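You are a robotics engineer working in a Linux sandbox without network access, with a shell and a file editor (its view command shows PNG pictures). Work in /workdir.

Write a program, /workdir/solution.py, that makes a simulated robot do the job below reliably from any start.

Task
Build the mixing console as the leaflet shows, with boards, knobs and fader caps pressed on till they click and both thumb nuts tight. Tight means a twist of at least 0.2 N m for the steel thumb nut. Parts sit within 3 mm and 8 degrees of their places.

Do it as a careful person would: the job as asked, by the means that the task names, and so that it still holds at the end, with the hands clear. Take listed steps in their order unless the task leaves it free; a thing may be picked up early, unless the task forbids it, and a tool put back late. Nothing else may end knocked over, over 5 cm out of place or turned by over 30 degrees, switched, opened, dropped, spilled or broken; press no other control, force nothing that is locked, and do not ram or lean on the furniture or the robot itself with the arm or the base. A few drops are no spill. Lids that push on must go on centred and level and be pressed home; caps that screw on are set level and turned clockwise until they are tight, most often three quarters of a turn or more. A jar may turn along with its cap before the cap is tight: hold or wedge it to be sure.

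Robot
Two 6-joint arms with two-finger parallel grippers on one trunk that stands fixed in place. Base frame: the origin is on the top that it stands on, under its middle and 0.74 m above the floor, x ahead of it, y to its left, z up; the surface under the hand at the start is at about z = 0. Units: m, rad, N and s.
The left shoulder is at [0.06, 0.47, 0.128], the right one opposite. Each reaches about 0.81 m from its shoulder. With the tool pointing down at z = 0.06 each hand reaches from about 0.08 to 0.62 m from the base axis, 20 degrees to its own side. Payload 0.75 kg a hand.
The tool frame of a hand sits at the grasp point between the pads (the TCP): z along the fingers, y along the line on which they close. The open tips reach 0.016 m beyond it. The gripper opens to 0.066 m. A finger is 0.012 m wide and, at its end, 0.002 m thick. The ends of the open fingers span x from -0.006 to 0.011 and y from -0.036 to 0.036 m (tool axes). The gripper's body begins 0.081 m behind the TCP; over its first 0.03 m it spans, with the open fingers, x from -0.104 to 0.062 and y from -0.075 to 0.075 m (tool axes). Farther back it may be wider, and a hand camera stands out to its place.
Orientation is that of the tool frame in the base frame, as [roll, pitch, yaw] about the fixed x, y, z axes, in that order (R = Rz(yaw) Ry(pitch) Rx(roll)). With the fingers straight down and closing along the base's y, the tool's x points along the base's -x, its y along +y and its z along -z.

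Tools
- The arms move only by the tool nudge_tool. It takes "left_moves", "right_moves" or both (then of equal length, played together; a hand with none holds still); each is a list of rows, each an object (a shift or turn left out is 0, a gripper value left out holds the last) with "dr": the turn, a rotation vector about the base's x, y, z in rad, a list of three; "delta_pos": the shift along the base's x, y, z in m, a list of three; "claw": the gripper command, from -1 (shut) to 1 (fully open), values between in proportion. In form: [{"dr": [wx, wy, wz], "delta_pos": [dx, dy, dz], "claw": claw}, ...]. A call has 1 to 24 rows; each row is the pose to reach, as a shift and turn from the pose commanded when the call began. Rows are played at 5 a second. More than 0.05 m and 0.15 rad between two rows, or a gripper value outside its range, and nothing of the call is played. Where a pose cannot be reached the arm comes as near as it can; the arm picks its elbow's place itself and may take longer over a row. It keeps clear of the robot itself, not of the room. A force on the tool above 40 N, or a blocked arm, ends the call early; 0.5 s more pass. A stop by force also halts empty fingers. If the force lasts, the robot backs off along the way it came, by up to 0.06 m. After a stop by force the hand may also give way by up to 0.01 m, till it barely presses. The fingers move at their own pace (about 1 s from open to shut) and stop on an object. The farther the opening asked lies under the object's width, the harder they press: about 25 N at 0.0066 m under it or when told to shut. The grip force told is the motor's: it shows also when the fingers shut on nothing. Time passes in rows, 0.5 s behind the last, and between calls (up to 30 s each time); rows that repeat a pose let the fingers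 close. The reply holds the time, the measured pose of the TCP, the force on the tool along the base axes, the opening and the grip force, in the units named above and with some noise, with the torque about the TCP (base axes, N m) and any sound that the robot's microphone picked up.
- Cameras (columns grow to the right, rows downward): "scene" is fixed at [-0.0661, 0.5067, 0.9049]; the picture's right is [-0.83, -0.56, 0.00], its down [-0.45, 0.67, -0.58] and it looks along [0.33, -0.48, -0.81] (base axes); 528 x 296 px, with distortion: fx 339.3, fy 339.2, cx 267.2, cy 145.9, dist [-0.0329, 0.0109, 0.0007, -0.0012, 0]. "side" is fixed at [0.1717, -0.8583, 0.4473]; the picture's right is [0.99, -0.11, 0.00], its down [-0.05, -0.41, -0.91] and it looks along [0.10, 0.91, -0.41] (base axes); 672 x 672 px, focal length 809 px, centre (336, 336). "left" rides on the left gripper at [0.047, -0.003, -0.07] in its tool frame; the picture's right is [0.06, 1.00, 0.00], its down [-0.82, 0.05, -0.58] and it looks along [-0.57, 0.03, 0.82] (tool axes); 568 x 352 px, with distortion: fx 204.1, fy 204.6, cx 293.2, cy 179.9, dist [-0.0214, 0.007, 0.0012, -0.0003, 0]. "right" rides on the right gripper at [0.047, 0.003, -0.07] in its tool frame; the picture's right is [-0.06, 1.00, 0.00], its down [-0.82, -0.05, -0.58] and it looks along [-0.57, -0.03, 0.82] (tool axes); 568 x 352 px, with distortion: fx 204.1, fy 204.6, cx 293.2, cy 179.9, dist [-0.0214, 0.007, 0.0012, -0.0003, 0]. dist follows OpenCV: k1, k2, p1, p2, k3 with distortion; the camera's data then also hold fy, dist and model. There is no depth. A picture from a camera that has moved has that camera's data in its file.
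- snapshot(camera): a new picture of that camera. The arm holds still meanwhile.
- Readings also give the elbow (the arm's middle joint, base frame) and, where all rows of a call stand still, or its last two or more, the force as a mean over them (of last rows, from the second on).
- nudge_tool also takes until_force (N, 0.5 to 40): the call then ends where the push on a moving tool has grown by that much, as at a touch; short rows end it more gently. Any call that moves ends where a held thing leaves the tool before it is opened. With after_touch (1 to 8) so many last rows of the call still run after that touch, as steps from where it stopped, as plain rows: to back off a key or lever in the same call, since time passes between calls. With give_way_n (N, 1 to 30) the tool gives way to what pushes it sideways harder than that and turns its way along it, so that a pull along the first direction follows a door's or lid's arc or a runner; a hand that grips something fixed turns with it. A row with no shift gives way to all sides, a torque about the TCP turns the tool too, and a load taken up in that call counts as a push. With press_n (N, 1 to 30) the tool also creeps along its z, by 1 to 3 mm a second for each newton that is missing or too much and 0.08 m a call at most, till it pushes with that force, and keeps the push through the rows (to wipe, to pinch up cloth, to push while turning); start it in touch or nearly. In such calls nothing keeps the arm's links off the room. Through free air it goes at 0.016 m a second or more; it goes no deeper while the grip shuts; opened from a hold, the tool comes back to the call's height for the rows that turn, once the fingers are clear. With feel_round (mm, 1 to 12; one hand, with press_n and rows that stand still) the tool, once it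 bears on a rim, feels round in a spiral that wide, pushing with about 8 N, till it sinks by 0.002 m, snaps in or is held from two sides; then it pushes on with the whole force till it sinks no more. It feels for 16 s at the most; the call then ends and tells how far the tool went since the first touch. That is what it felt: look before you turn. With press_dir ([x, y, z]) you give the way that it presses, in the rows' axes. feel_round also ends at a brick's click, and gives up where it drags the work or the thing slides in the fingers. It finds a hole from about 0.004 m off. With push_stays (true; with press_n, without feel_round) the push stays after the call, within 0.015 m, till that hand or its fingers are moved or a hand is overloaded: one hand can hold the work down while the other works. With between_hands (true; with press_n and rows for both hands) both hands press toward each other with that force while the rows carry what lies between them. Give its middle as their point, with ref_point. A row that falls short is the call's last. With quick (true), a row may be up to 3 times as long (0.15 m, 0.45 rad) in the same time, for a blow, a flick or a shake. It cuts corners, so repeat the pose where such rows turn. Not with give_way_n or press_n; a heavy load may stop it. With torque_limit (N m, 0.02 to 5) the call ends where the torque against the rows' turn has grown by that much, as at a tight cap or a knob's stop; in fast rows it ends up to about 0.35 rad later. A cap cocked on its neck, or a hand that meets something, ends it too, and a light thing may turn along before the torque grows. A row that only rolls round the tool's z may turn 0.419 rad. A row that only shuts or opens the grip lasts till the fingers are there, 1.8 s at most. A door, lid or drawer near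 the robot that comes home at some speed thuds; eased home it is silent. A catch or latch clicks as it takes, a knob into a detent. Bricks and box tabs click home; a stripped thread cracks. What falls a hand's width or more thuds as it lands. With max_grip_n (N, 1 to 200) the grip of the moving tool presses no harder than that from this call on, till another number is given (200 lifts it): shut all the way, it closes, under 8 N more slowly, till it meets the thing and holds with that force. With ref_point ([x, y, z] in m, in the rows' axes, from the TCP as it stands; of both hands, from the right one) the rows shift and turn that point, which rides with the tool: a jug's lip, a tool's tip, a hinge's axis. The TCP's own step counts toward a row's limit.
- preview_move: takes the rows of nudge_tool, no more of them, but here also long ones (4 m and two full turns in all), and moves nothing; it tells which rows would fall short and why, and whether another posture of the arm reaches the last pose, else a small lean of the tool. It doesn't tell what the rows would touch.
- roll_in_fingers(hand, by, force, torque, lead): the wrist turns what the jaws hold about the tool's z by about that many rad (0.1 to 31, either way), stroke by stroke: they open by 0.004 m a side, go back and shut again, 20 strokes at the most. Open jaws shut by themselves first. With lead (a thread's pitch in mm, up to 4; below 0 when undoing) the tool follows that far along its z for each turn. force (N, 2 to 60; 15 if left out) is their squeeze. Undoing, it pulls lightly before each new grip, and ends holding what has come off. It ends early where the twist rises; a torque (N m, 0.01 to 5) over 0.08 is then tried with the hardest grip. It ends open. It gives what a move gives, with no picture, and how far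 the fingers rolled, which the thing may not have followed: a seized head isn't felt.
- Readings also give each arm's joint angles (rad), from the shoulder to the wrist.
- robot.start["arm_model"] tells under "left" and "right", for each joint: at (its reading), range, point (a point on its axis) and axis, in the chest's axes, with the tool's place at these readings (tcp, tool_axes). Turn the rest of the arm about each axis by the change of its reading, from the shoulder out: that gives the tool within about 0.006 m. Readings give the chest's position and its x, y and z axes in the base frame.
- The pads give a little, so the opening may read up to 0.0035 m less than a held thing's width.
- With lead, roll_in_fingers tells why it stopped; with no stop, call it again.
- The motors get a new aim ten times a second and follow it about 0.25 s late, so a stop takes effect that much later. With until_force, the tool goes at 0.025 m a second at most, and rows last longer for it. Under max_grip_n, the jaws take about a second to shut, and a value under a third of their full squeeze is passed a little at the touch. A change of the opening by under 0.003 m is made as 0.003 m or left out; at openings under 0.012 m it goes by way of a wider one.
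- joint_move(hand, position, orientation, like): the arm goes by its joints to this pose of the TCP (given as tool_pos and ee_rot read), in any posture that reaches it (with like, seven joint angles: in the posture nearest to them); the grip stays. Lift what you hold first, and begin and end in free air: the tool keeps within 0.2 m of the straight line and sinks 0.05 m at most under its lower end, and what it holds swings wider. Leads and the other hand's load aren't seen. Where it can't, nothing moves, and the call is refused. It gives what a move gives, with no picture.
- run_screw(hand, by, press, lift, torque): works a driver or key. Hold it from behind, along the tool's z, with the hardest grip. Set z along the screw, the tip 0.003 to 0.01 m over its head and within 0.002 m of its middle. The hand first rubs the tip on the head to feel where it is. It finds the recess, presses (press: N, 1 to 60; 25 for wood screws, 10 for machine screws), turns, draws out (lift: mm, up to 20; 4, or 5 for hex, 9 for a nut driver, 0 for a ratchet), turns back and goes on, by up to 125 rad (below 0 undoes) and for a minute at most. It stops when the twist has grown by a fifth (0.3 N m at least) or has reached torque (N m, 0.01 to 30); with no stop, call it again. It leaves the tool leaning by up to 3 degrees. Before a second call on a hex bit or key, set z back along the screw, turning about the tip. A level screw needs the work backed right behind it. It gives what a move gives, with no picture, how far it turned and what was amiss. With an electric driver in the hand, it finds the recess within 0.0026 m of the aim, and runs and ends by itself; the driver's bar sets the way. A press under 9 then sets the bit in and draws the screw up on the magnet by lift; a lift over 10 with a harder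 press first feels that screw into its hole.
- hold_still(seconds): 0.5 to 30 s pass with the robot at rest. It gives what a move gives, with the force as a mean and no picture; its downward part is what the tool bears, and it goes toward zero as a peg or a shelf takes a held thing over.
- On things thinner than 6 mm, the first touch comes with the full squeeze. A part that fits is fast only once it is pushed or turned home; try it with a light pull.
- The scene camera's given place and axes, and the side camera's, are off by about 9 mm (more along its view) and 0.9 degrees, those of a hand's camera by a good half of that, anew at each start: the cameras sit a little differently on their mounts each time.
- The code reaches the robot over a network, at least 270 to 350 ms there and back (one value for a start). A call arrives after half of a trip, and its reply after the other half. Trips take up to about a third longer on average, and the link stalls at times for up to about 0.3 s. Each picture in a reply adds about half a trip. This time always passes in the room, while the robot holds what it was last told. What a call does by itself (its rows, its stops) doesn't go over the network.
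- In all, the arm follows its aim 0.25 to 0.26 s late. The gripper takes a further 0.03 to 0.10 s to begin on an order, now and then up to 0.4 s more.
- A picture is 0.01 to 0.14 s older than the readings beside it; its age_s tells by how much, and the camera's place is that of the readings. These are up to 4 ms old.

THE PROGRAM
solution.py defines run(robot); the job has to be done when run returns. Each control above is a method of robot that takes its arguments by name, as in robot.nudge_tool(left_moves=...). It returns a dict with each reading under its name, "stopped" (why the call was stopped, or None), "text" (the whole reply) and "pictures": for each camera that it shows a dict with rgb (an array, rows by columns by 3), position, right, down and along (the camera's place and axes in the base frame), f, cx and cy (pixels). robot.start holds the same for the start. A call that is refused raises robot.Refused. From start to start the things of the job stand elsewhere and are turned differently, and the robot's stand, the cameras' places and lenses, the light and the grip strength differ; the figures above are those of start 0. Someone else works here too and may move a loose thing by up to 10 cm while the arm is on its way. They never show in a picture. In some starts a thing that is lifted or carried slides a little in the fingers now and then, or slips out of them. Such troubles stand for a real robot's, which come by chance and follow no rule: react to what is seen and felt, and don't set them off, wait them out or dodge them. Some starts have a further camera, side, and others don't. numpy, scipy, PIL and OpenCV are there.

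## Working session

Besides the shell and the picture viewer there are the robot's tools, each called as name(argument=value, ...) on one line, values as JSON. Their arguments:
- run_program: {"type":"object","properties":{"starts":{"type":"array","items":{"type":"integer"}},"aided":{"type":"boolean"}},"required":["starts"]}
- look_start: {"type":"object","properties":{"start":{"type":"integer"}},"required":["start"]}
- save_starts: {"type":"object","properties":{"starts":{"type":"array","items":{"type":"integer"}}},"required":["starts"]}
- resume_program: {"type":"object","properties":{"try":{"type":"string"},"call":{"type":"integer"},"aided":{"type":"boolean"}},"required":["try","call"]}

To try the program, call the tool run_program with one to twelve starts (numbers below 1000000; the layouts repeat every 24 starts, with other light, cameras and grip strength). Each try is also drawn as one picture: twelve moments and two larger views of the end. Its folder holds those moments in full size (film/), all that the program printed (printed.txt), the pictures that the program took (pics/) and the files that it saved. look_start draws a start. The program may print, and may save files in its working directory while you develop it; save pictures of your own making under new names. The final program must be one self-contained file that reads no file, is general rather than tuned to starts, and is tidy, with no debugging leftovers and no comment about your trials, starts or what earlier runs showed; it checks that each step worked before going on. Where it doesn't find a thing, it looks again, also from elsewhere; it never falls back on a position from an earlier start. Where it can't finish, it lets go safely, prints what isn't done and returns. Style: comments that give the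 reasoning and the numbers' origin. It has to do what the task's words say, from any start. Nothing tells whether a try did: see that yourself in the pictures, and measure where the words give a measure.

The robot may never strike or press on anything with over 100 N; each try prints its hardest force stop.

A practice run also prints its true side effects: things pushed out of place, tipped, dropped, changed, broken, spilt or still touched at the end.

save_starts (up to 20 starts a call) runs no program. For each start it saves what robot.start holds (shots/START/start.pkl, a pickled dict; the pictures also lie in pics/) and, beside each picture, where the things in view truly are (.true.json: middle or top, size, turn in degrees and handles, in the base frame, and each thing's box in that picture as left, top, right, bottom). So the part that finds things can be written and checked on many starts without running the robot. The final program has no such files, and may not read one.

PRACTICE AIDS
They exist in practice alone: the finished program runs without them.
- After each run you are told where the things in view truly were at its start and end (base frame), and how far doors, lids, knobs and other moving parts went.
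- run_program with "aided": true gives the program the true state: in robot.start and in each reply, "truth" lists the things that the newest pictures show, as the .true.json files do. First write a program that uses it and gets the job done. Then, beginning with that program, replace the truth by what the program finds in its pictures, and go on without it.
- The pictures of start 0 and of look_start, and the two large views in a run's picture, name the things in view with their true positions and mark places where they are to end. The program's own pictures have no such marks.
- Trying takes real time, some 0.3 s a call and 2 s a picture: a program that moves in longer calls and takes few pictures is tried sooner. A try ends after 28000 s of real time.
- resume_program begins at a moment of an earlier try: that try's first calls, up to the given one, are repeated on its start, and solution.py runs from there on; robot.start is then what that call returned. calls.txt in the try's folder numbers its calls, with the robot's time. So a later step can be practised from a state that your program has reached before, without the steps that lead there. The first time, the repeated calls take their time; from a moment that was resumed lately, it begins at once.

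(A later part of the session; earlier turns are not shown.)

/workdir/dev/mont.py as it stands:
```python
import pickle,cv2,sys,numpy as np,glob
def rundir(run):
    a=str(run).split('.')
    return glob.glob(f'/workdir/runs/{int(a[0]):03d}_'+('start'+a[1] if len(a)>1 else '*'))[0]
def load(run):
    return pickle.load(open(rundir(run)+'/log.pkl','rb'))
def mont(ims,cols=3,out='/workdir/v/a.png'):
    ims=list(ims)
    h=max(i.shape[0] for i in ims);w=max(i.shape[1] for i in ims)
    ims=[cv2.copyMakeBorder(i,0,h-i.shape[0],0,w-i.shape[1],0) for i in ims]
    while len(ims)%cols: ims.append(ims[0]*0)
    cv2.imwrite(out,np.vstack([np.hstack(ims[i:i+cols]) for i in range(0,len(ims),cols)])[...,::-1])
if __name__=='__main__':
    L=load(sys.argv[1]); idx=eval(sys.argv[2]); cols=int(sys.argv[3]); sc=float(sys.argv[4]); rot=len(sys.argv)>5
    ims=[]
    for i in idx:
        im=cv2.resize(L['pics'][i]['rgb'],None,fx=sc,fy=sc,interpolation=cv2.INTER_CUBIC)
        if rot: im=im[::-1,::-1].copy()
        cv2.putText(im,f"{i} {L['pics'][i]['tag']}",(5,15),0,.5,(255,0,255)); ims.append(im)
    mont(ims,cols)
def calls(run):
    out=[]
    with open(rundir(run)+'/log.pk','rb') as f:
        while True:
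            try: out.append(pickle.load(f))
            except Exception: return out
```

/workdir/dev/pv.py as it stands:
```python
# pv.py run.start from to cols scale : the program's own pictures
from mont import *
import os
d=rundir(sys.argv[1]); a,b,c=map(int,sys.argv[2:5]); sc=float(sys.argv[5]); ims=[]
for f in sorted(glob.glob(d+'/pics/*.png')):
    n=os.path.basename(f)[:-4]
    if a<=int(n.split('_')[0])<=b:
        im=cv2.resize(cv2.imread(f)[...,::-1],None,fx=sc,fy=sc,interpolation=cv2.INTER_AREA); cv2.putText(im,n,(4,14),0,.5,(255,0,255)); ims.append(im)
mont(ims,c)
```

View /workdir/v/a.png

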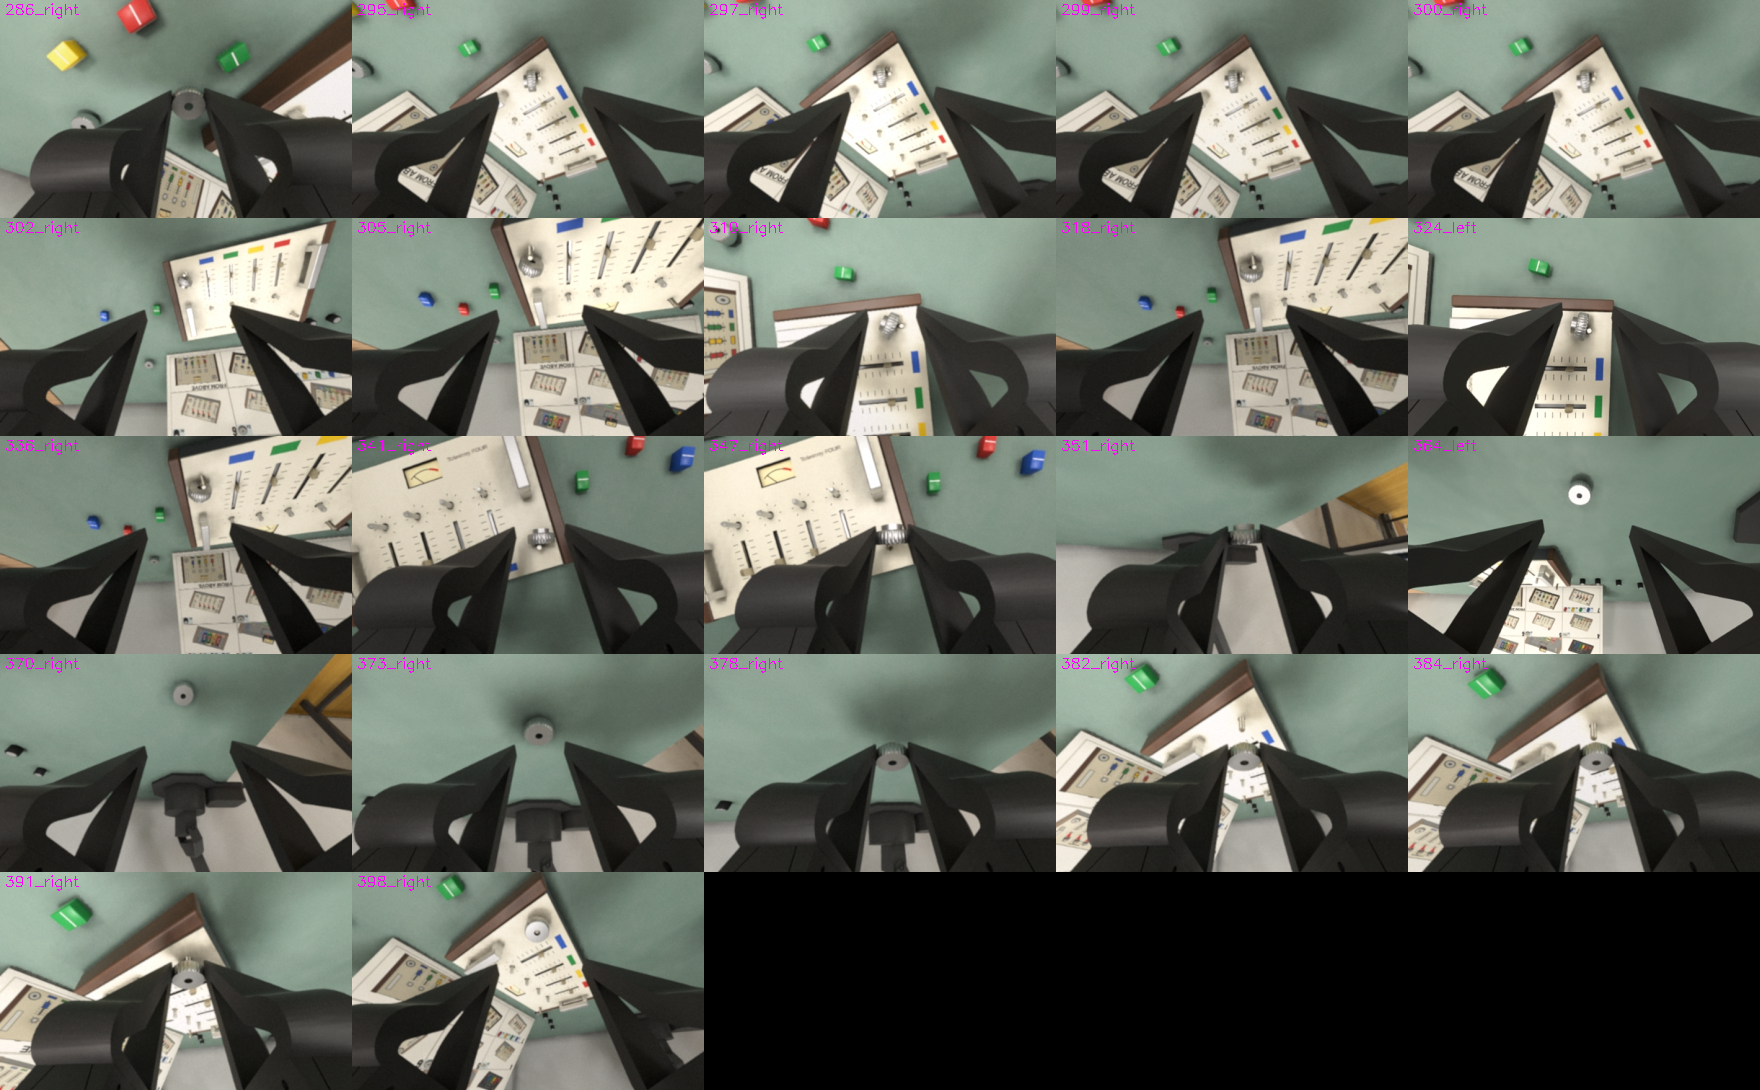

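run_program(starts=[135,136,137,138,139,140,141,142,144,145,146,147])

```text
start 135: the program ran to its end; ended at 1356 s after 722 calls; force stops 0; side effects: none; picture: runs/044_start135/film.png
truly, at the start (base frame, m): console case middle [0.266, 0.038, 0.024], turned -85.0 degrees; needle meter middle [0.447, -0.336, 0.011], turned -60.0 degrees; faceplate middle [0.263, 0.353, 0.014], turned -76.0 degrees; red channel board middle [0.201, -0.216, 0.016], turned -92.0 degrees; yellow channel board middle [0.231, -0.162, 0.016], turned -91.0 degrees; green channel board middle [0.256, -0.279, 0.016], turned -93.0 degrees; blue channel board middle [0.251, -0.377, 0.016], turned -109.0 degrees; steel thumb nut middle [0.45, -0.189, 0.007], turned -113.0 degrees; steel thumb nut middle [0.414, -0.26, 0.007], turned -124.0 degrees; red fader cap middle [0.405, -0.111, 0.007], turned -78.0 degrees; console knob middle [0.397, 0.179, 0.009], turned -110.0 degrees; yellow fader cap middle [0.364, -0.298, 0.007], turned -80.0 degrees; console knob middle [0.449, 0.387, 0.009], turned -99.0 degrees; green fader cap middle [0.409, -0.015, 0.007], turned -63.0 degrees; console knob middle [0.423, 0.27, 0.009], turned -101.0 degrees; blue fader cap middle [0.369, -0.24, 0.007], turned -95.0 degrees
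truly, at the end (base frame, m): console case middle [0.266, 0.036, 0.024], turned -86.0 degrees; needle meter middle [0.324, 0.041, 0.017], turned -86.0 degrees; faceplate middle [0.266, 0.036, 0.042], turned -86.0 degrees; red channel board middle [0.244, 0.095, 0.028], turned -86.0 degrees; yellow channel board middle [0.247, 0.055, 0.028], turned -86.0 degrees; green channel board middle [0.25, 0.015, 0.028], turned -86.0 degrees; blue channel board middle [0.253, -0.025, 0.028], turned -86.0 degrees; steel thumb nut middle [0.216, -0.068, 0.037], turned -97.0 degrees; steel thumb nut middle [0.317, 0.14, 0.037], turned -81.0 degrees; red fader cap middle [0.222, 0.093, 0.039], turned -86.0 degrees; console knob middle [0.276, 0.097, 0.041], turned -133.0 degrees; yellow fader cap middle [0.225, 0.053, 0.039], turned -86.0 degrees; console knob middle [0.285, -0.023, 0.041], turned -145.0 degrees; green fader cap middle [0.228, 0.013, 0.039], turned -86.0 degrees; console knob middle [0.279, 0.057, 0.041], turned -125.0 degrees; blue fader cap middle [0.231, -0.027, 0.039], turned -86.0 degrees
The console is built.

start 136: the program ran to its end; ended at 1375 s after 749 calls; force stops 0; side effects: none; picture: runs/044_start136/film.png
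truly, at the start (base frame, m): console case middle [0.29, 0.022, 0.024], turned -89.0 degrees; needle meter middle [0.411, -0.34, 0.011], turned -76.0 degrees; faceplate middle [0.242, 0.322, 0.014], turned -101.0 degrees; red channel board middle [0.253, -0.203, 0.016], turned -87.0 degrees; yellow channel board middle [0.25, -0.145, 0.016], turned -90.0 degrees; green channel board middle [0.237, -0.271, 0.016], turned -74.0 degrees; blue channel board middle [0.177, -0.337, 0.016], turned -92.0 degrees; steel thumb nut middle [0.404, -0.18, 0.007], turned -95.0 degrees; steel thumb nut middle [0.392, -0.241, 0.007], turned -112.0 degrees; red fader cap middle [0.347, -0.18, 0.007], turned -89.0 degrees; console knob middle [0.432, 0.194, 0.009], turned -97.0 degrees; yellow fader cap middle [0.407, -0.286, 0.007], turned -78.0 degrees; console knob middle [0.496, 0.268, 0.009], turned -63.0 degrees; green fader cap middle [0.412, -0.142, 0.007], turned -95.0 degrees; console knob middle [0.411, 0.28, 0.009], turned -95.0 degrees; blue fader cap middle [0.344, -0.225, 0.007], turned -60.0 degrees
truly, at the end (base frame, m): console case middle [0.29, 0.022, 0.024], turned -89.0 degrees; needle meter middle [0.348, 0.023, 0.017], turned -89.0 degrees; faceplate middle [0.29, 0.022, 0.042], turned -89.0 degrees; red channel board middle [0.271, 0.081, 0.028], turned -89.0 degrees; yellow channel board middle [0.271, 0.041, 0.028], turned -89.0 degrees; green channel board middle [0.272, 0.001, 0.028], turned -89.0 degrees; blue channel board middle [0.273, -0.039, 0.028], turned -89.0 degrees; steel thumb nut middle [0.233, -0.079, 0.037], turned -106.0 degrees; steel thumb nut middle [0.346, 0.122, 0.037], turned -36.0 degrees; red fader cap middle [0.249,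 0.081, 0.039], turned -89.0 degrees; console knob middle [0.303, 0.082, 0.041], turned -125.0 degrees; yellow fader cap middle [0.249, 0.041, 0.039], turned -89.0 degrees; console knob middle [0.305, -0.038, 0.041], turned -92.0 degrees; green fader cap middle [0.25, 0.001, 0.039], turned -89.0 degrees; console knob middle [0.304, 0.002, 0.041], turned -125.0 degrees; blue fader cap middle [0.251, -0.039, 0.039], turned -89.0 degrees
The console is built.

start 137: the program ran to its end; ended at 1379 s after 708 calls; force stops 0; side effects: none; picture: runs/044_start137/film.png
truly, at the start (base frame, m): console case middle [0.233, -0.018, 0.024], turned -92.0 degrees; needle meter middle [0.433, -0.319, 0.011], turned -100.0 degrees; faceplate middle [0.25, 0.313, 0.014], turned -104.0 degrees; red channel board middle [0.25, -0.254, 0.016], turned -86.0 degrees; yellow channel board middle [0.199, -0.191, 0.016], turned -91.0 degrees; green channel board middle [0.242, -0.321, 0.016], turned -92.0 degrees; blue channel board middle [0.293, -0.418, 0.016], turned -66.0 degrees; steel thumb nut middle [0.375, -0.122, 0.007], turned -82.0 degrees; steel thumb nut middle [0.393, -0.243, 0.007], turned -86.0 degrees; red fader cap middle [0.39, -0.181, 0.007], turned -64.0 degrees; console knob middle [0.409, 0.197, 0.009], turned -102.0 degrees; yellow fader cap middle [0.343, -0.35, 0.007], turned -68.0 degrees; console knob middle [0.482, 0.239, 0.009], turned -114.0 degrees; green fader cap middle [0.407, -0.082, 0.007], turned -67.0 degrees; console knob middle [0.434, 0.144, 0.009], turned -98.0 degrees; blue fader cap middle [0.303, -0.188, 0.007], turned -115.0 degrees
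truly, at the end (base frame, m): console case middle [0.233, -0.018, 0.024], turned -92.0 degrees; needle meter middle [0.29, -0.02, 0.017], turned -92.0 degrees; faceplate middle [0.233, -0.019, 0.042], turned -92.0 degrees; red channel board middle [0.216, 0.042, 0.028], turned -92.0 degrees; yellow channel board middle [0.215, 0.002, 0.028], turned -92.0 degrees; green channel board middle [0.214, -0.038, 0.028], turned -92.0 degrees; blue channel board middle [0.213, -0.078, 0.028], turned -92.0 degrees; steel thumb nut middle [0.172, -0.117, 0.037], turned -110.0 degrees; steel thumb nut middle [0.294, 0.08, 0.037], turned -68.0 degrees; red fader cap middle [0.194, 0.043, 0.039], turned -92.0 degrees; console knob middle [0.247, 0.001, 0.041], turned -118.0 degrees; yellow fader cap middle [0.193, 0.003, 0.039], turned -91.0 degrees; console knob middle [0.246, -0.039, 0.041], turned -173.0 degrees; green fader cap middle [0.192, -0.037, 0.039], turned -91.0 degrees; console knob middle [0.248, 0.041, 0.041], turned -122.0 degrees; blue fader cap middle [0.191, -0.077, 0.039], turned -92.0 degrees
Setback: the red board isn't under the hand.
The console is built.

start 138: the program ran to its end; ended at 1348 s after 693 calls; force stops 0; side effects: none; picture: runs/044_start138/film.png
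truly, at the start (base frame, m): console case middle [0.313, -0.012, 0.024], turned -87.0 degrees; needle meter middle [0.477, -0.329, 0.011], turned -69.0 degrees; faceplate middle [0.264, 0.309, 0.014], turned -95.0 degrees; red channel board middle [0.232, -0.246, 0.016], turned -90.0 degrees; yellow channel board middle [0.25, -0.195, 0.016], turned -90.0 degrees; green channel board middle [0.219, -0.312, 0.016], turned -78.0 degrees; blue channel board middle [0.316, -0.433, 0.016], turned -60.0 degrees; steel thumb nut middle [0.432, -0.202, 0.007], turned -84.0 degrees; steel thumb nut middle [0.486, -0.22, 0.007], turned -95.0 degrees; red fader cap middle [0.369, -0.238, 0.007], turned -77.0 degrees; console knob middle [0.295, 0.154, 0.009], turned -101.0 degrees; yellow fader cap middle [0.416, -0.321, 0.007], turned -89.0 degrees; console knob middle [0.431, 0.366, 0.009], turned -118.0 degrees; green fader cap middle [0.353, -0.185, 0.007], turned -95.0 degrees; console knob middle [0.388, 0.231, 0.009], turned -57.0 degrees; blue fader cap middle [0.43, -0.25, 0.007], turned -114.0 degrees
truly, at the end (base frame, m): console case middle [0.312, -0.012, 0.024], turned -87.0 degrees; needle meter middle [0.37, -0.009, 0.017], turned -87.0 degrees; faceplate middle [0.312, -0.012, 0.042], turned -87.0 degrees; red channel board middle [0.291, 0.047, 0.028], turned -87.0 degrees; yellow channel board middle [0.293, 0.007, 0.028], turned -87.0 degrees; green channel board middle [0.295, -0.033, 0.028], turned -87.0 degrees; blue channel board middle [0.297, -0.073, 0.028], turned -87.0 degrees; steel thumb nut middle [0.259, -0.115, 0.037], turned -91.0 degrees; steel thumb nut middle [0.365, 0.091, 0.037], turned 165.0 degrees; red fader cap middle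 [0.269, 0.046, 0.039], turned -87.0 degrees; console knob middle [0.323, 0.049, 0.041], turned -97.0 degrees; yellow fader cap middle [0.271, 0.006, 0.039], turned -87.0 degrees; console knob middle [0.329, -0.071, 0.041], turned -165.0 degrees; green fader cap middle [0.273, -0.034, 0.039], turned -88.0 degrees; console knob middle [0.325, 0.009, 0.041], turned -90.0 degrees; blue fader cap middle [0.275, -0.074, 0.039], turned -88.0 degrees
Setback: the meter isn't under the hand.
The console is built.

start 139: the program ran to its end; ended at 1418 s after 752 calls; force stops 0; side effects: none; picture: runs/044_start139/film.png
truly, at the start (base frame, m): console case middle [0.291, 0.038, 0.024], turned -95.0 degrees; needle meter middle [0.35, -0.343, 0.011], turned -68.0 degrees; faceplate middle [0.266, 0.332, 0.014], turned -102.0 degrees; red channel board middle [0.248, -0.2, 0.016], turned -91.0 degrees; yellow channel board middle [0.25, -0.145, 0.016], turned -90.0 degrees; green channel board middle [0.234, -0.258, 0.016], turned -92.0 degrees; blue channel board middle [0.151, -0.332, 0.016], turned -97.0 degrees; steel thumb nut middle [0.423, -0.178, 0.007], turned -100.0 degrees; steel thumb nut middle [0.42, -0.273, 0.007], turned -103.0 degrees; red fader cap middle [0.424, -0.139, 0.007], turned -82.0 degrees; console knob middle [0.468, 0.156, 0.009], turned -105.0 degrees; yellow fader cap middle [0.251, -0.307, 0.007], turned -96.0 degrees; console knob middle [0.481, 0.288, 0.009], turned -65.0 degrees; green fader cap middle [0.363, -0.178, 0.007], turned -107.0 degrees; console knob middle [0.492, 0.243, 0.009], turned -117.0 degrees; blue fader cap middle [0.346, -0.248, 0.007], turned -119.0 degrees
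truly, at the end (base frame, m): console case middle [0.291, 0.038, 0.024], turned -95.0 degrees; needle meter middle [0.348, 0.033, 0.017], turned -95.0 degrees; faceplate middle [0.291, 0.038, 0.042], turned -95.0 degrees; red channel board middle [0.278, 0.1, 0.028], turned -95.0 degrees; yellow channel board middle [0.275, 0.06, 0.028], turned -95.0 degrees; green channel board middle [0.271, 0.02, 0.028], turned -95.0 degrees; blue channel board middle [0.268, -0.02, 0.028], turned -94.0 degrees; steel thumb nut middle [0.225, -0.057, 0.037], turned -92.0 degrees; steel thumb nut middle [0.357, 0.133, 0.037], turned -106.0 degrees; red fader cap middle [0.256, 0.101, 0.039], turned -95.0 degrees; console knob middle [0.31, 0.097, 0.041], turned -110.0 degrees; yellow fader cap middle [0.253, 0.062, 0.039], turned 85.0 degrees; console knob middle [0.303, 0.017, 0.041], turned -115.0 degrees; green fader cap middle [0.249, 0.022, 0.039], turned -95.0 degrees; console knob middle [0.307, 0.057, 0.041], turned -161.0 degrees; blue fader cap middle [0.246, -0.018, 0.039], turned -94.0 degrees
The console is built.

start 140: the program ran to its end; ended at 1504 s after 807 calls; force stops 0; side effects: none; picture: runs/044_start140/film.png
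truly, at the start (base frame, m): console case middle [0.273, 0.039, 0.024], turned -87.0 degrees; needle meter middle [0.376, -0.363, 0.011], turned -54.0 degrees; faceplate middle [0.274, 0.34, 0.014], turned -95.0 degrees; red channel board middle [0.22, -0.204, 0.016], turned -82.0 degrees; yellow channel board middle [0.216, -0.145, 0.016], turned -92.0 degrees; green channel board middle [0.214, -0.269, 0.016], turned -93.0 degrees; blue channel board middle [0.218, -0.35, 0.016], turned -67.0 degrees; steel thumb nut middle [0.398, -0.05, 0.007], turned -109.0 degrees; steel thumb nut middle [0.398, -0.171, 0.007], turned -98.0 degrees; red fader cap middle [0.325, -0.172, 0.007], turned -96.0 degrees; console knob middle [0.439, 0.244, 0.009], turned -81.0 degrees; yellow fader cap middle [0.404, -0.266, 0.007], turned -94.0 degrees; console knob middle [0.471, 0.391, 0.009], turned -66.0 degrees; green fader cap middle [0.332, -0.125, 0.007], turned -93.0 degrees; console knob middle [0.501, 0.245, 0.009], turned -121.0 degrees; blue fader cap middle [0.397, -0.226, 0.007], turned -93.0 degrees
truly, at the end (base frame, m): console case middle [0.272, 0.038, 0.024], turned -87.0 degrees; needle meter middle [0.33, 0.041, 0.017], turned -87.0 degrees; faceplate middle [0.273, 0.038, 0.042], turned -87.0 degrees; red channel board middle [0.251, 0.097, 0.028], turned -87.0 degrees; yellow channel board middle [0.253, 0.057, 0.028], turned -87.0 degrees; green channel board middle [0.255, 0.017, 0.028], turned -87.0 degrees; blue channel board middle [0.257, -0.022, 0.028], turned -87.0 degrees; steel thumb nut middle [0.219, -0.064, 0.037], turned -107.0 degrees; steel thumb nut middle [0.325, 0.141, 0.037], turned -51.0 degrees; red fader cap middle [0.229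, 0.096, 0.039], turned -87.0 degrees; console knob middle [0.283, 0.099, 0.041], turned -104.0 degrees; yellow fader cap middle [0.231, 0.056, 0.039], turned -88.0 degrees; console knob middle [0.289, -0.021, 0.041], turned -122.0 degrees; green fader cap middle [0.233, 0.016, 0.039], turned -87.0 degrees; console knob middle [0.285, 0.059, 0.041], turned -159.0 degrees; blue fader cap middle [0.235, -0.024, 0.039], turned -87.0 degrees
The console is built.

start 141: the program ran to its end; ended at 1328 s after 705 calls; force stops 0; side effects: none; picture: runs/044_start141/film.png
truly, at the start (base frame, m): console case middle [0.319, -0.017, 0.024], turned -92.0 degrees; needle meter middle [0.406, -0.318, 0.011], turned -89.0 degrees; faceplate middle [0.264, 0.278, 0.014], turned -104.0 degrees; red channel board middle [0.249, -0.258, 0.016], turned -84.0 degrees; yellow channel board middle [0.251, -0.199, 0.016], turned -90.0 degrees; green channel board middle [0.163, -0.324, 0.016], turned -83.0 degrees; blue channel board middle [0.217, -0.416, 0.016], turned -73.0 degrees; steel thumb nut middle [0.412, -0.235, 0.007], turned -105.0 degrees; steel thumb nut middle [0.406, -0.187, 0.007], turned -69.0 degrees; red fader cap middle [0.364, -0.234, 0.007], turned -81.0 degrees; console knob middle [0.414, 0.195, 0.009], turned -121.0 degrees; yellow fader cap middle [0.292, -0.342, 0.007], turned -84.0 degrees; console knob middle [0.445, 0.293, 0.009], turned -121.0 degrees; green fader cap middle [0.344, -0.188, 0.007], turned -91.0 degrees; console knob middle [0.413, 0.235, 0.009], turned -64.0 degrees; blue fader cap middle [0.325, -0.308, 0.007], turned -85.0 degrees
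truly, at the end (base frame, m): console case middle [0.318, -0.017, 0.024], turned -92.0 degrees; needle meter middle [0.376, -0.019, 0.017], turned -92.0 degrees; faceplate middle [0.319, -0.017, 0.042], turned -92.0 degrees; red channel board middle [0.302, 0.043, 0.028], turned -92.0 degrees; yellow channel board middle [0.301, 0.003, 0.028], turned -92.0 degrees; green channel board middle [0.299, -0.037, 0.028], turned -92.0 degrees; blue channel board middle [0.298, -0.076, 0.028], turned -92.0 degrees; steel thumb nut middle [0.38, 0.081, 0.037], turned -62.0 degrees; steel thumb nut middle [0.257, -0.115, 0.037], turned -76.0 degrees; red fader cap middle [0.28, 0.044, 0.039], turned -92.0 degrees; console knob middle [0.334, 0.042, 0.041], turned -151.0 degrees; yellow fader cap middle [0.279, 0.004, 0.039], turned -92.0 degrees; console knob middle [0.33, -0.078, 0.041], turned -144.0 degrees; green fader cap middle [0.278, -0.036, 0.039], turned -92.0 degrees; console knob middle [0.333, 0.002, 0.041], turned -102.0 degrees; blue fader cap middle [0.276, -0.076, 0.039], turned -92.0 degrees
The console is built.

start 142: the program ran to its end; ended at 1472 s after 770 calls; force stops 0; side effects: none; picture: runs/044_start142/film.png
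truly, at the start (base frame, m): console case middle [0.251, 0.039, 0.024], turned -94.0 degrees; needle meter middle [0.338, -0.351, 0.011], turned -95.0 degrees; faceplate middle [0.235, 0.348, 0.014], turned -97.0 degrees; red channel board middle [0.213, -0.214, 0.016], turned -92.0 degrees; yellow channel board middle [0.195, -0.151, 0.016], turned -99.0 degrees; green channel board middle [0.262, -0.286, 0.016], turned -91.0 degrees; blue channel board middle [0.225, -0.351, 0.016], turned -80.0 degrees; steel thumb nut middle [0.398, -0.181, 0.007], turned -94.0 degrees; steel thumb nut middle [0.402, -0.278, 0.007], turned -85.0 degrees; red fader cap middle [0.296, -0.13, 0.007], turned -92.0 degrees; console knob middle [0.36, 0.21, 0.009], turned -71.0 degrees; yellow fader cap middle [0.428, -0.228, 0.007], turned -72.0 degrees; console knob middle [0.507, 0.314, 0.009], turned -123.0 degrees; green fader cap middle [0.324, -0.176, 0.007], turned -119.0 degrees; console knob middle [0.363, 0.296, 0.009], turned -72.0 degrees; blue fader cap middle [0.353, -0.224, 0.007], turned -89.0 degrees
truly, at the end (base frame, m): console case middle [0.252, 0.039, 0.024], turned -94.0 degrees; needle meter middle [0.31, 0.035, 0.017], turned -94.0 degrees; faceplate middle [0.252, 0.039, 0.042], turned -94.0 degrees; red channel board middle [0.238, 0.1, 0.028], turned -94.0 degrees; yellow channel board middle [0.235, 0.06, 0.028], turned -94.0 degrees; green channel board middle [0.232, 0.02, 0.028], turned -94.0 degrees; blue channel board middle [0.229, -0.02, 0.028], turned -94.0 degrees; steel thumb nut middle [0.186, -0.056, 0.037], turned -91.0 degrees; steel thumb nut middle [0.317, 0.134, 0.037], turned -14.0 degrees; red fader cap middle [0.216, 0.102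, 0.039], turned -95.0 degrees; console knob middle [0.27, 0.098, 0.041], turned -77.0 degrees; yellow fader cap middle [0.213, 0.062, 0.039], turned -95.0 degrees; console knob middle [0.261, -0.022, 0.041], turned 180.0 degrees; green fader cap middle [0.21, 0.022, 0.039], turned -94.0 degrees; console knob middle [0.267, 0.058, 0.041], turned -113.0 degrees; blue fader cap middle [0.207, -0.018, 0.039], turned -95.0 degrees
The console is built.

start 144: the program ran to its end; ended at 1577 s after 855 calls; force stops 0; side effects: none; picture: runs/044_start144/film.png
truly, at the start (base frame, m): console case middle [0.295, 0.031, 0.024], turned -97.0 degrees; needle meter middle [0.39, -0.338, 0.011], turned -68.0 degrees; faceplate middle [0.261, 0.339, 0.014], turned -94.0 degrees; red channel board middle [0.18, -0.215, 0.016], turned -94.0 degrees; yellow channel board middle [0.26, -0.153, 0.016], turned -86.0 degrees; green channel board middle [0.251, -0.271, 0.016], turned -92.0 degrees; blue channel board middle [0.287, -0.371, 0.016], turned -57.0 degrees; steel thumb nut middle [0.454, -0.157, 0.007], turned -115.0 degrees; steel thumb nut middle [0.424, -0.269, 0.007], turned -77.0 degrees; red fader cap middle [0.393, -0.194, 0.007], turned -95.0 degrees; console knob middle [0.42, 0.183, 0.009], turned -91.0 degrees; yellow fader cap middle [0.445, -0.208, 0.007], turned -75.0 degrees; console knob middle [0.416, 0.376, 0.009], turned -76.0 degrees; green fader cap middle [0.438, -0.075, 0.007], turned -92.0 degrees; console knob middle [0.417, 0.224, 0.009], turned -103.0 degrees; blue fader cap middle [0.371, -0.157, 0.007], turned -106.0 degrees
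truly, at the end (base frame, m): console case middle [0.295, 0.031, 0.024], turned -97.0 degrees; needle meter middle [0.352, 0.025, 0.017], turned -97.0 degrees; faceplate middle [0.294, 0.032, 0.042], turned -97.0 degrees; red channel board middle [0.284, 0.093, 0.028], turned -97.0 degrees; yellow channel board middle [0.279, 0.053, 0.028], turned -97.0 degrees; green channel board middle [0.274, 0.014, 0.028], turned -97.0 degrees; blue channel board middle [0.27, -0.026, 0.028], turned -97.0 degrees; steel thumb nut middle [0.225, -0.061, 0.037], turned -101.0 degrees; steel thumb nut middle [0.364, 0.124, 0.037], turned -80.0 degrees; red fader cap middle [0.262, 0.096, 0.039], turned -97.0 degrees; console knob middle [0.316, 0.089, 0.041], turned -103.0 degrees; yellow fader cap middle [0.257, 0.056, 0.039], turned -96.0 degrees; console knob middle [0.301, -0.03, 0.041], turned -132.0 degrees; green fader cap middle [0.252, 0.016, 0.039], turned -98.0 degrees; console knob middle [0.311, 0.05, 0.041], turned -142.0 degrees; blue fader cap middle [0.248, -0.023, 0.039], turned -97.0 degrees
Setback: the red board isn't under the hand.
Setback: the nut isn't in its place.
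The console is built.

start 145: the program ran to its end; ended at 1437 s after 738 calls; force stops 0; side effects: none; picture: runs/044_start145/film.png
truly, at the start (base frame, m): console case middle [0.259, -0.019, 0.024], turned -83.0 degrees; needle meter middle [0.38, -0.384, 0.011], turned -82.0 degrees; faceplate middle [0.242, 0.285, 0.014], turned -73.0 degrees; red channel board middle [0.258, -0.247, 0.016], turned -93.0 degrees; yellow channel board middle [0.25, -0.195, 0.016], turned -90.0 degrees; green channel board middle [0.219, -0.318, 0.016], turned -72.0 degrees; blue channel board middle [0.243, -0.394, 0.016], turned -101.0 degrees; steel thumb nut middle [0.409, -0.11, 0.007], turned -105.0 degrees; steel thumb nut middle [0.393, -0.273, 0.007], turned -86.0 degrees; red fader cap middle [0.419, -0.172, 0.007], turned -112.0 degrees; console knob middle [0.457, 0.193, 0.009], turned -114.0 degrees; yellow fader cap middle [0.429, -0.209, 0.007], turned -93.0 degrees; console knob middle [0.484, 0.331, 0.009], turned -55.0 degrees; green fader cap middle [0.338, -0.193, 0.007], turned -110.0 degrees; console knob middle [0.397, 0.147, 0.009], turned -60.0 degrees; blue fader cap middle [0.319, -0.319, 0.007], turned -83.0 degrees
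truly, at the end (base frame, m): console case middle [0.257, -0.019, 0.024], turned -84.0 degrees; needle meter middle [0.315, -0.012, 0.017], turned -84.0 degrees; faceplate middle [0.257, -0.019, 0.042], turned -84.0 degrees; red channel board middle [0.233, 0.039, 0.028], turned -84.0 degrees; yellow channel board middle [0.237, -0.001, 0.028], turned -84.0 degrees; green channel board middle [0.242, -0.041, 0.028], turned -84.0 degrees; blue channel board middle [0.246, -0.081, 0.028], turned -84.0 degrees; steel thumb nut middle [0.211, -0.125, 0.037], turned -145.0 degrees; steel thumb nut middle [0.304, 0.087, 0.037], turned -87.0 degrees; red fader cap middle [0.211, 0.036, 0.039], turned -84.0 degrees; console knob middle [0.269, 0.002, 0.041], turned -130.0 degrees; yellow fader cap middle [0.215, -0.003, 0.039], turned -83.0 degrees; console knob middle [0.278, -0.077, 0.041], turned -97.0 degrees; green fader cap middle [0.22, -0.043, 0.039], turned -84.0 degrees; console knob middle [0.265, 0.042, 0.041], turned -77.0 degrees; blue fader cap middle [0.224, -0.083, 0.039], turned -83.0 degrees
The console is built.

start 146: the program ran to its end; ended at 1365 s after 697 calls; force stops 0; side effects: none; picture: runs/044_start146/film.png
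truly, at the start (base frame, m): console case middle [0.24, 0.031, 0.024], turned -97.0 degrees; needle meter middle [0.353, -0.343, 0.011], turned -75.0 degrees; faceplate middle [0.244, 0.364, 0.014], turned -93.0 degrees; red channel board middle [0.254, -0.221, 0.016], turned -91.0 degrees; yellow channel board middle [0.201, -0.153, 0.016], turned -87.0 degrees; green channel board middle [0.25, -0.273, 0.016], turned -90.0 degrees; blue channel board middle [0.236, -0.372, 0.016], turned -63.0 degrees; steel thumb nut middle [0.383, -0.085, 0.007], turned -90.0 degrees; steel thumb nut middle [0.386, -0.267, 0.007], turned -89.0 degrees; red fader cap middle [0.344, -0.195, 0.007], turned -98.0 degrees; console knob middle [0.397, 0.24, 0.009], turned -81.0 degrees; yellow fader cap middle [0.391, -0.228, 0.007], turned -104.0 degrees; console knob middle [0.481, 0.28, 0.009], turned -69.0 degrees; green fader cap middle [0.34, -0.141, 0.007], turned -126.0 degrees; console knob middle [0.352, 0.207, 0.009], turned -75.0 degrees; blue fader cap middle [0.339, -0.266, 0.007], turned -113.0 degrees
truly, at the end (base frame, m): console case middle [0.24, 0.031, 0.024], turned -97.0 degrees; needle meter middle [0.297, 0.025, 0.017], turned -97.0 degrees; faceplate middle [0.24, 0.031, 0.042], turned -97.0 degrees; red channel board middle [0.229, 0.093, 0.028], turned -97.0 degrees; yellow channel board middle [0.224, 0.053, 0.028], turned -97.0 degrees; green channel board middle [0.22, 0.013, 0.028], turned -97.0 degrees; blue channel board middle [0.215, -0.026, 0.028], turned -96.0 degrees; steel thumb nut middle [0.17, -0.062, 0.037], turned -99.0 degrees; steel thumb nut middle [0.309, 0.124, 0.037], turned -61.0 degrees; red fader cap middle [0.207, 0.095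, 0.039], turned -97.0 degrees; console knob middle [0.256, 0.049, 0.041], turned -124.0 degrees; yellow fader cap middle [0.202, 0.056, 0.039], turned -97.0 degrees; console knob middle [0.251, 0.009, 0.041], turned -105.0 degrees; green fader cap middle [0.198, 0.016, 0.039], turned -97.0 degrees; console knob middle [0.261, 0.089, 0.041], turned -108.0 degrees; blue fader cap middle [0.193, -0.024, 0.039], turned -97.0 degrees
The console is built.

start 147: the program ran to its end; ended at 1363 s after 696 calls; force stops 0; side effects: none; picture: runs/044_start147/film.png
truly, at the start (base frame, m): console case middle [0.242, -0.011, 0.024], turned -91.0 degrees; needle meter middle [0.398, -0.374, 0.011], turned -94.0 degrees; faceplate middle [0.277, 0.298, 0.014], turned -92.0 degrees; red channel board middle [0.226, -0.25, 0.016], turned -96.0 degrees; yellow channel board middle [0.264, -0.181, 0.016], turned -86.0 degrees; green channel board middle [0.229, -0.317, 0.016], turned -85.0 degrees; blue channel board middle [0.224, -0.414, 0.016], turned -113.0 degrees; steel thumb nut middle [0.403, -0.224, 0.007], turned -79.0 degrees; steel thumb nut middle [0.425, -0.295, 0.007], turned -79.0 degrees; red fader cap middle [0.4, -0.144, 0.007], turned -59.0 degrees; console knob middle [0.358, 0.077, 0.009], turned -119.0 degrees; yellow fader cap middle [0.316, -0.235, 0.007], turned -52.0 degrees; console knob middle [0.417, 0.324, 0.009], turned -75.0 degrees; green fader cap middle [0.413, -0.183, 0.007], turned -90.0 degrees; console knob middle [0.411, 0.161, 0.009], turned -114.0 degrees; blue fader cap middle [0.318, -0.324, 0.007], turned -76.0 degrees
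truly, at the end (base frame, m): console case middle [0.241, -0.011, 0.024], turned -91.0 degrees; needle meter middle [0.299, -0.011, 0.017], turned -91.0 degrees; faceplate middle [0.241, -0.011, 0.042], turned -91.0 degrees; red channel board middle [0.224, 0.05, 0.028], turned -91.0 degrees; yellow channel board middle [0.223, 0.01, 0.028], turned -91.0 degrees; green channel board middle [0.223, -0.03, 0.028], turned -91.0 degrees; blue channel board middle [0.222, -0.07, 0.028], turned -91.0 degrees; steel thumb nut middle [0.182, -0.11, 0.037], turned -74.0 degrees; steel thumb nut middle [0.301, 0.088, 0.037], turned -86.0 degrees; red fader cap middle [0.202, 0.05, 0.039], turned -91.0 degrees; console knob middle [0.255, 0.009, 0.041], turned -146.0 degrees; yellow fader cap middle [0.201, 0.01, 0.039], turned -91.0 degrees; console knob middle [0.254, -0.071, 0.041], turned -134.0 degrees; green fader cap middle [0.201, -0.03, 0.039], turned -91.0 degrees; console knob middle [0.256, 0.049, 0.041], turned -147.0 degrees; blue fader cap middle [0.2, -0.07, 0.039], turned -91.0 degrees
Setback: the knob isn't under the hand.
The console is built.
```

```bash
cd /workdir/dev && python3 - <<'E'
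from mont import *
import os
ims=[]
for d in sorted(glob.glob('/workdir/runs/04[34]_*')):
    f=sorted(glob.glob(d+'/pics/*.png'),key=lambda f:int(os.path.basename(f).split('_')[0]))[-1]
    im=cv2.imread(f)[:300,130:450,::-1].copy(); cv2.putText(im,d.split('start')[1],(4,14),0,.5,(255,0,255)); ims.append(im)
mont(ims,6,'/workdir/v/b.png')
E
python3 pv.py 44.144 255 480 8 0.4; grep -h Setback ../runs/04[34]_*/printed.txt | sort | uniq -c
```

```text
      2 Setback: the fingers didn't get the nut.
      1 Setback: the knob isn't under the hand.
      2 Setback: the meter isn't under the hand.
      2 Setback: the nut isn't in its place.
      2 Setback: the red board isn't under the hand.
      1 Setback: the yellow board isn't under the hand.
```

View /workdir/v/b.png

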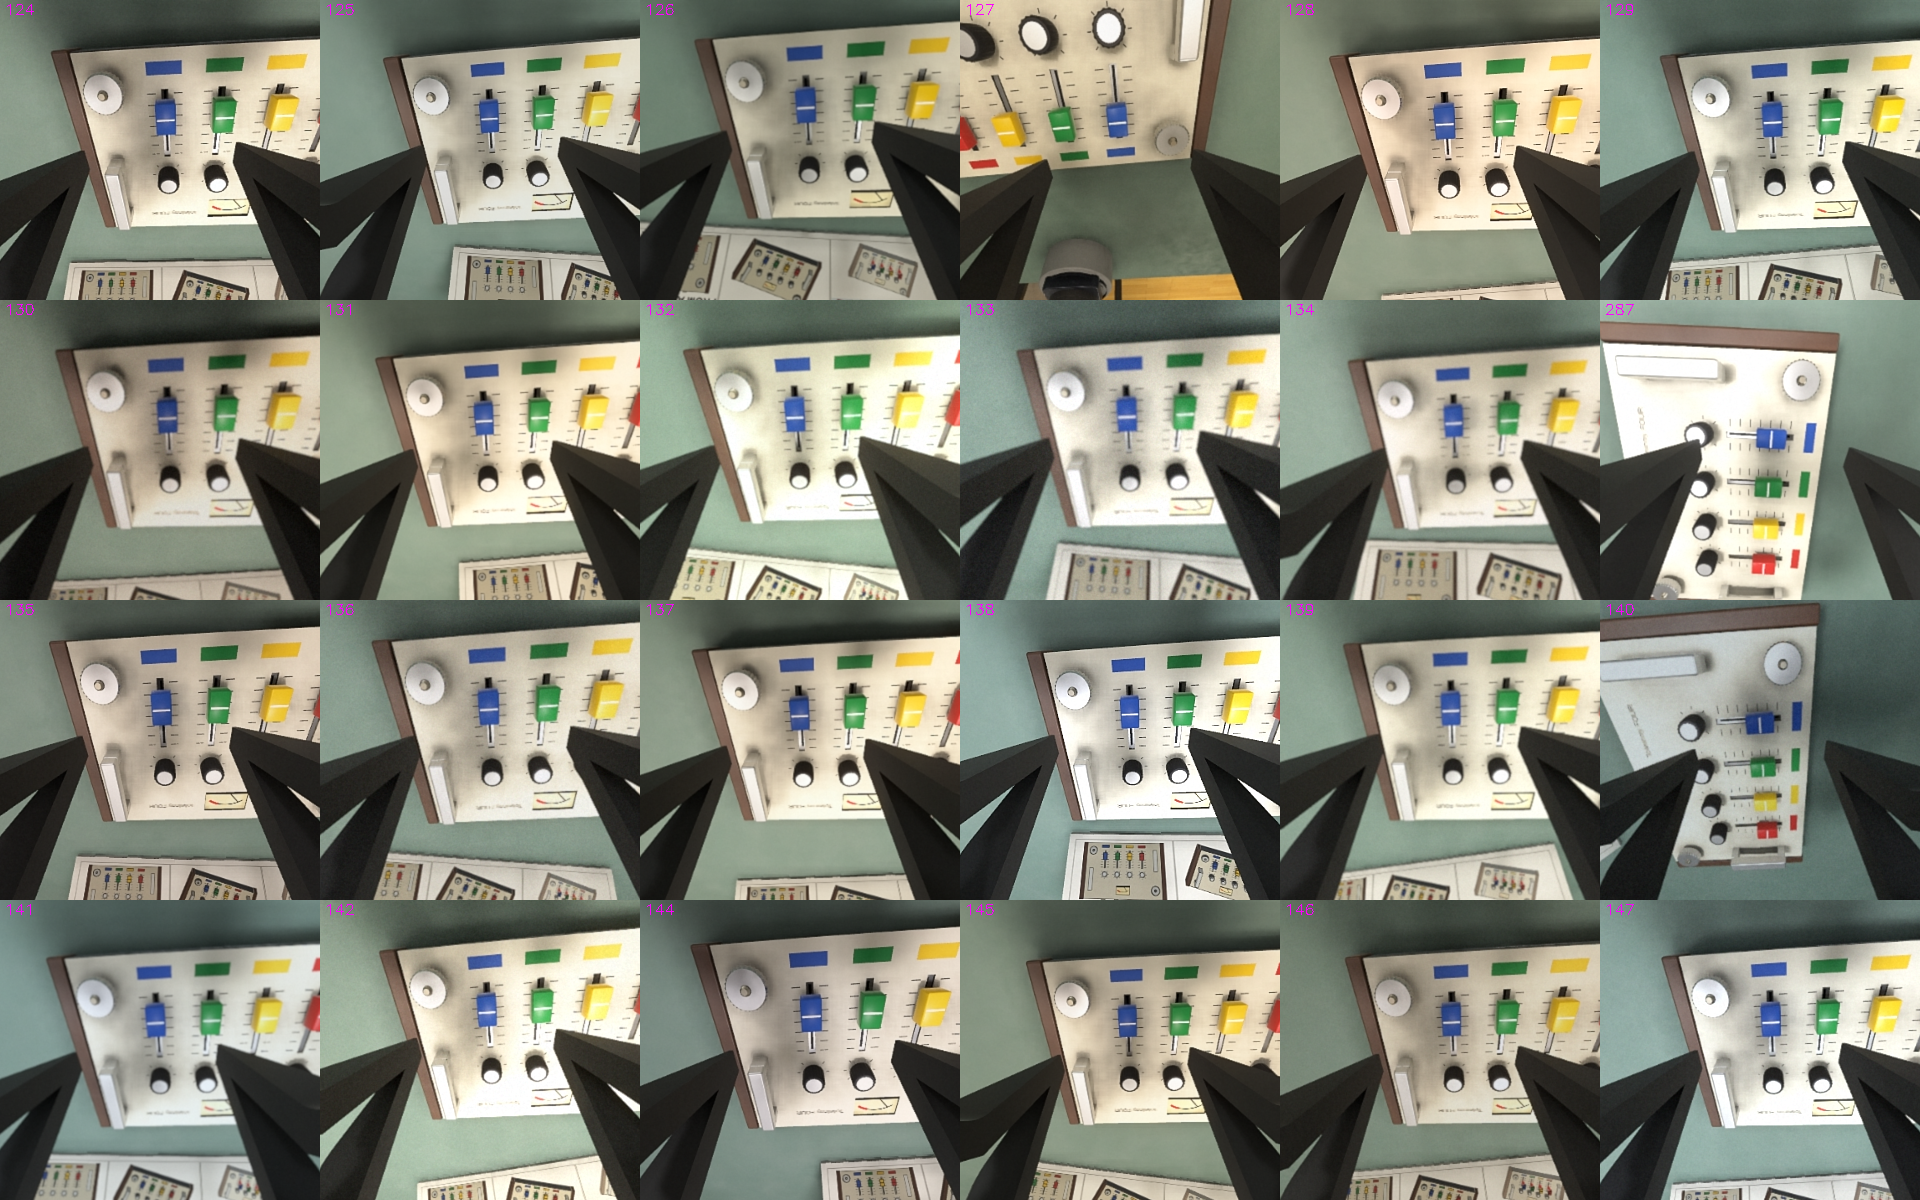

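View /workdir/v/a.png

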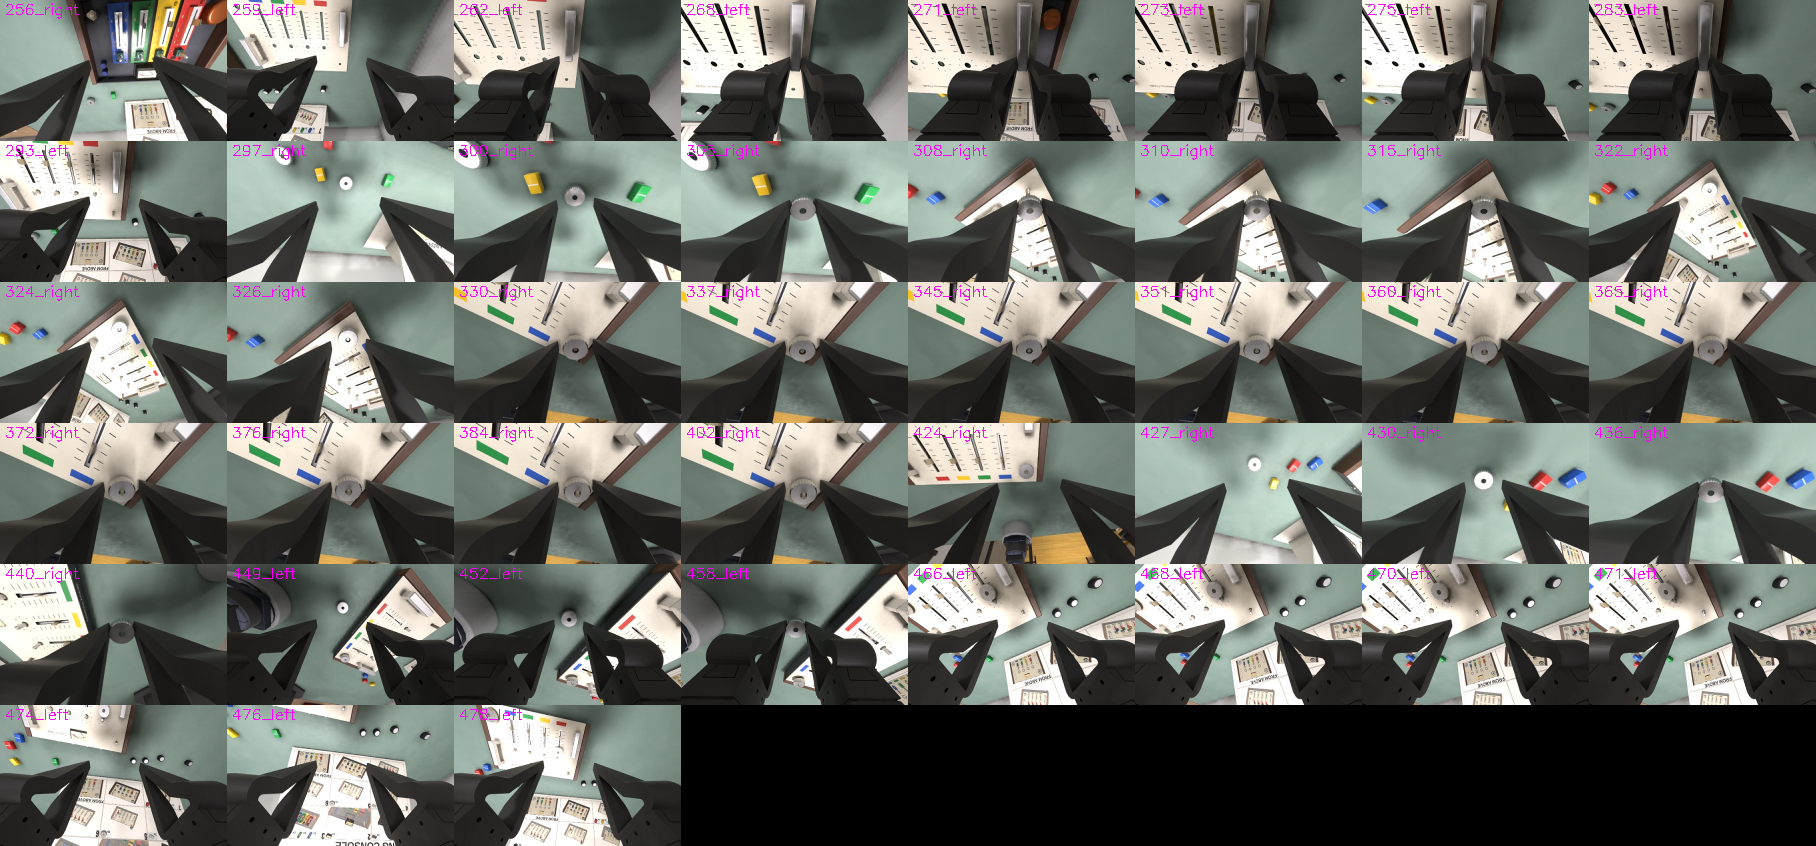

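```bash
cd /workdir/dev && python3 - <<'E'
from mont import *
import os
ims=[]
for d in sorted(glob.glob('/workdir/runs/04[34]_*')):
    f=sorted(glob.glob(d+'/film/11_*.png'))[-1]; im=cv2.imread(f)[...,::-1]; h,w=im.shape[:2]
    im=cv2.resize(im[int(.27*h):int(.77*h),int(.36*w):int(.68*w)],(320,282),interpolation=cv2.INTER_CUBIC); cv2.putText(im,d.split('start')[1],(4,14),0,.5,(255,0,255)); ims.append(im)
mont(ims,6,'/workdir/v/b.png'); print(w,h)
E
cd ..; cmp solution.py runs/044_start147/solution.py && cmp solution.py runs/043_start287/solution.py && echo same; grep -nE "^import|^from" solution.py; grep -nE "open\(|truth|DBG|note\(|#DEV|pickle|start [0-9]|run [0-9]" solution.py | head; awk 'length>120' solution.py | wc -l
```

```text
640 400
same
11:import collections
12:import itertools
14:import cv2
15:import numpy as np
16:from scipy.spatial.transform import Rotation
0
```

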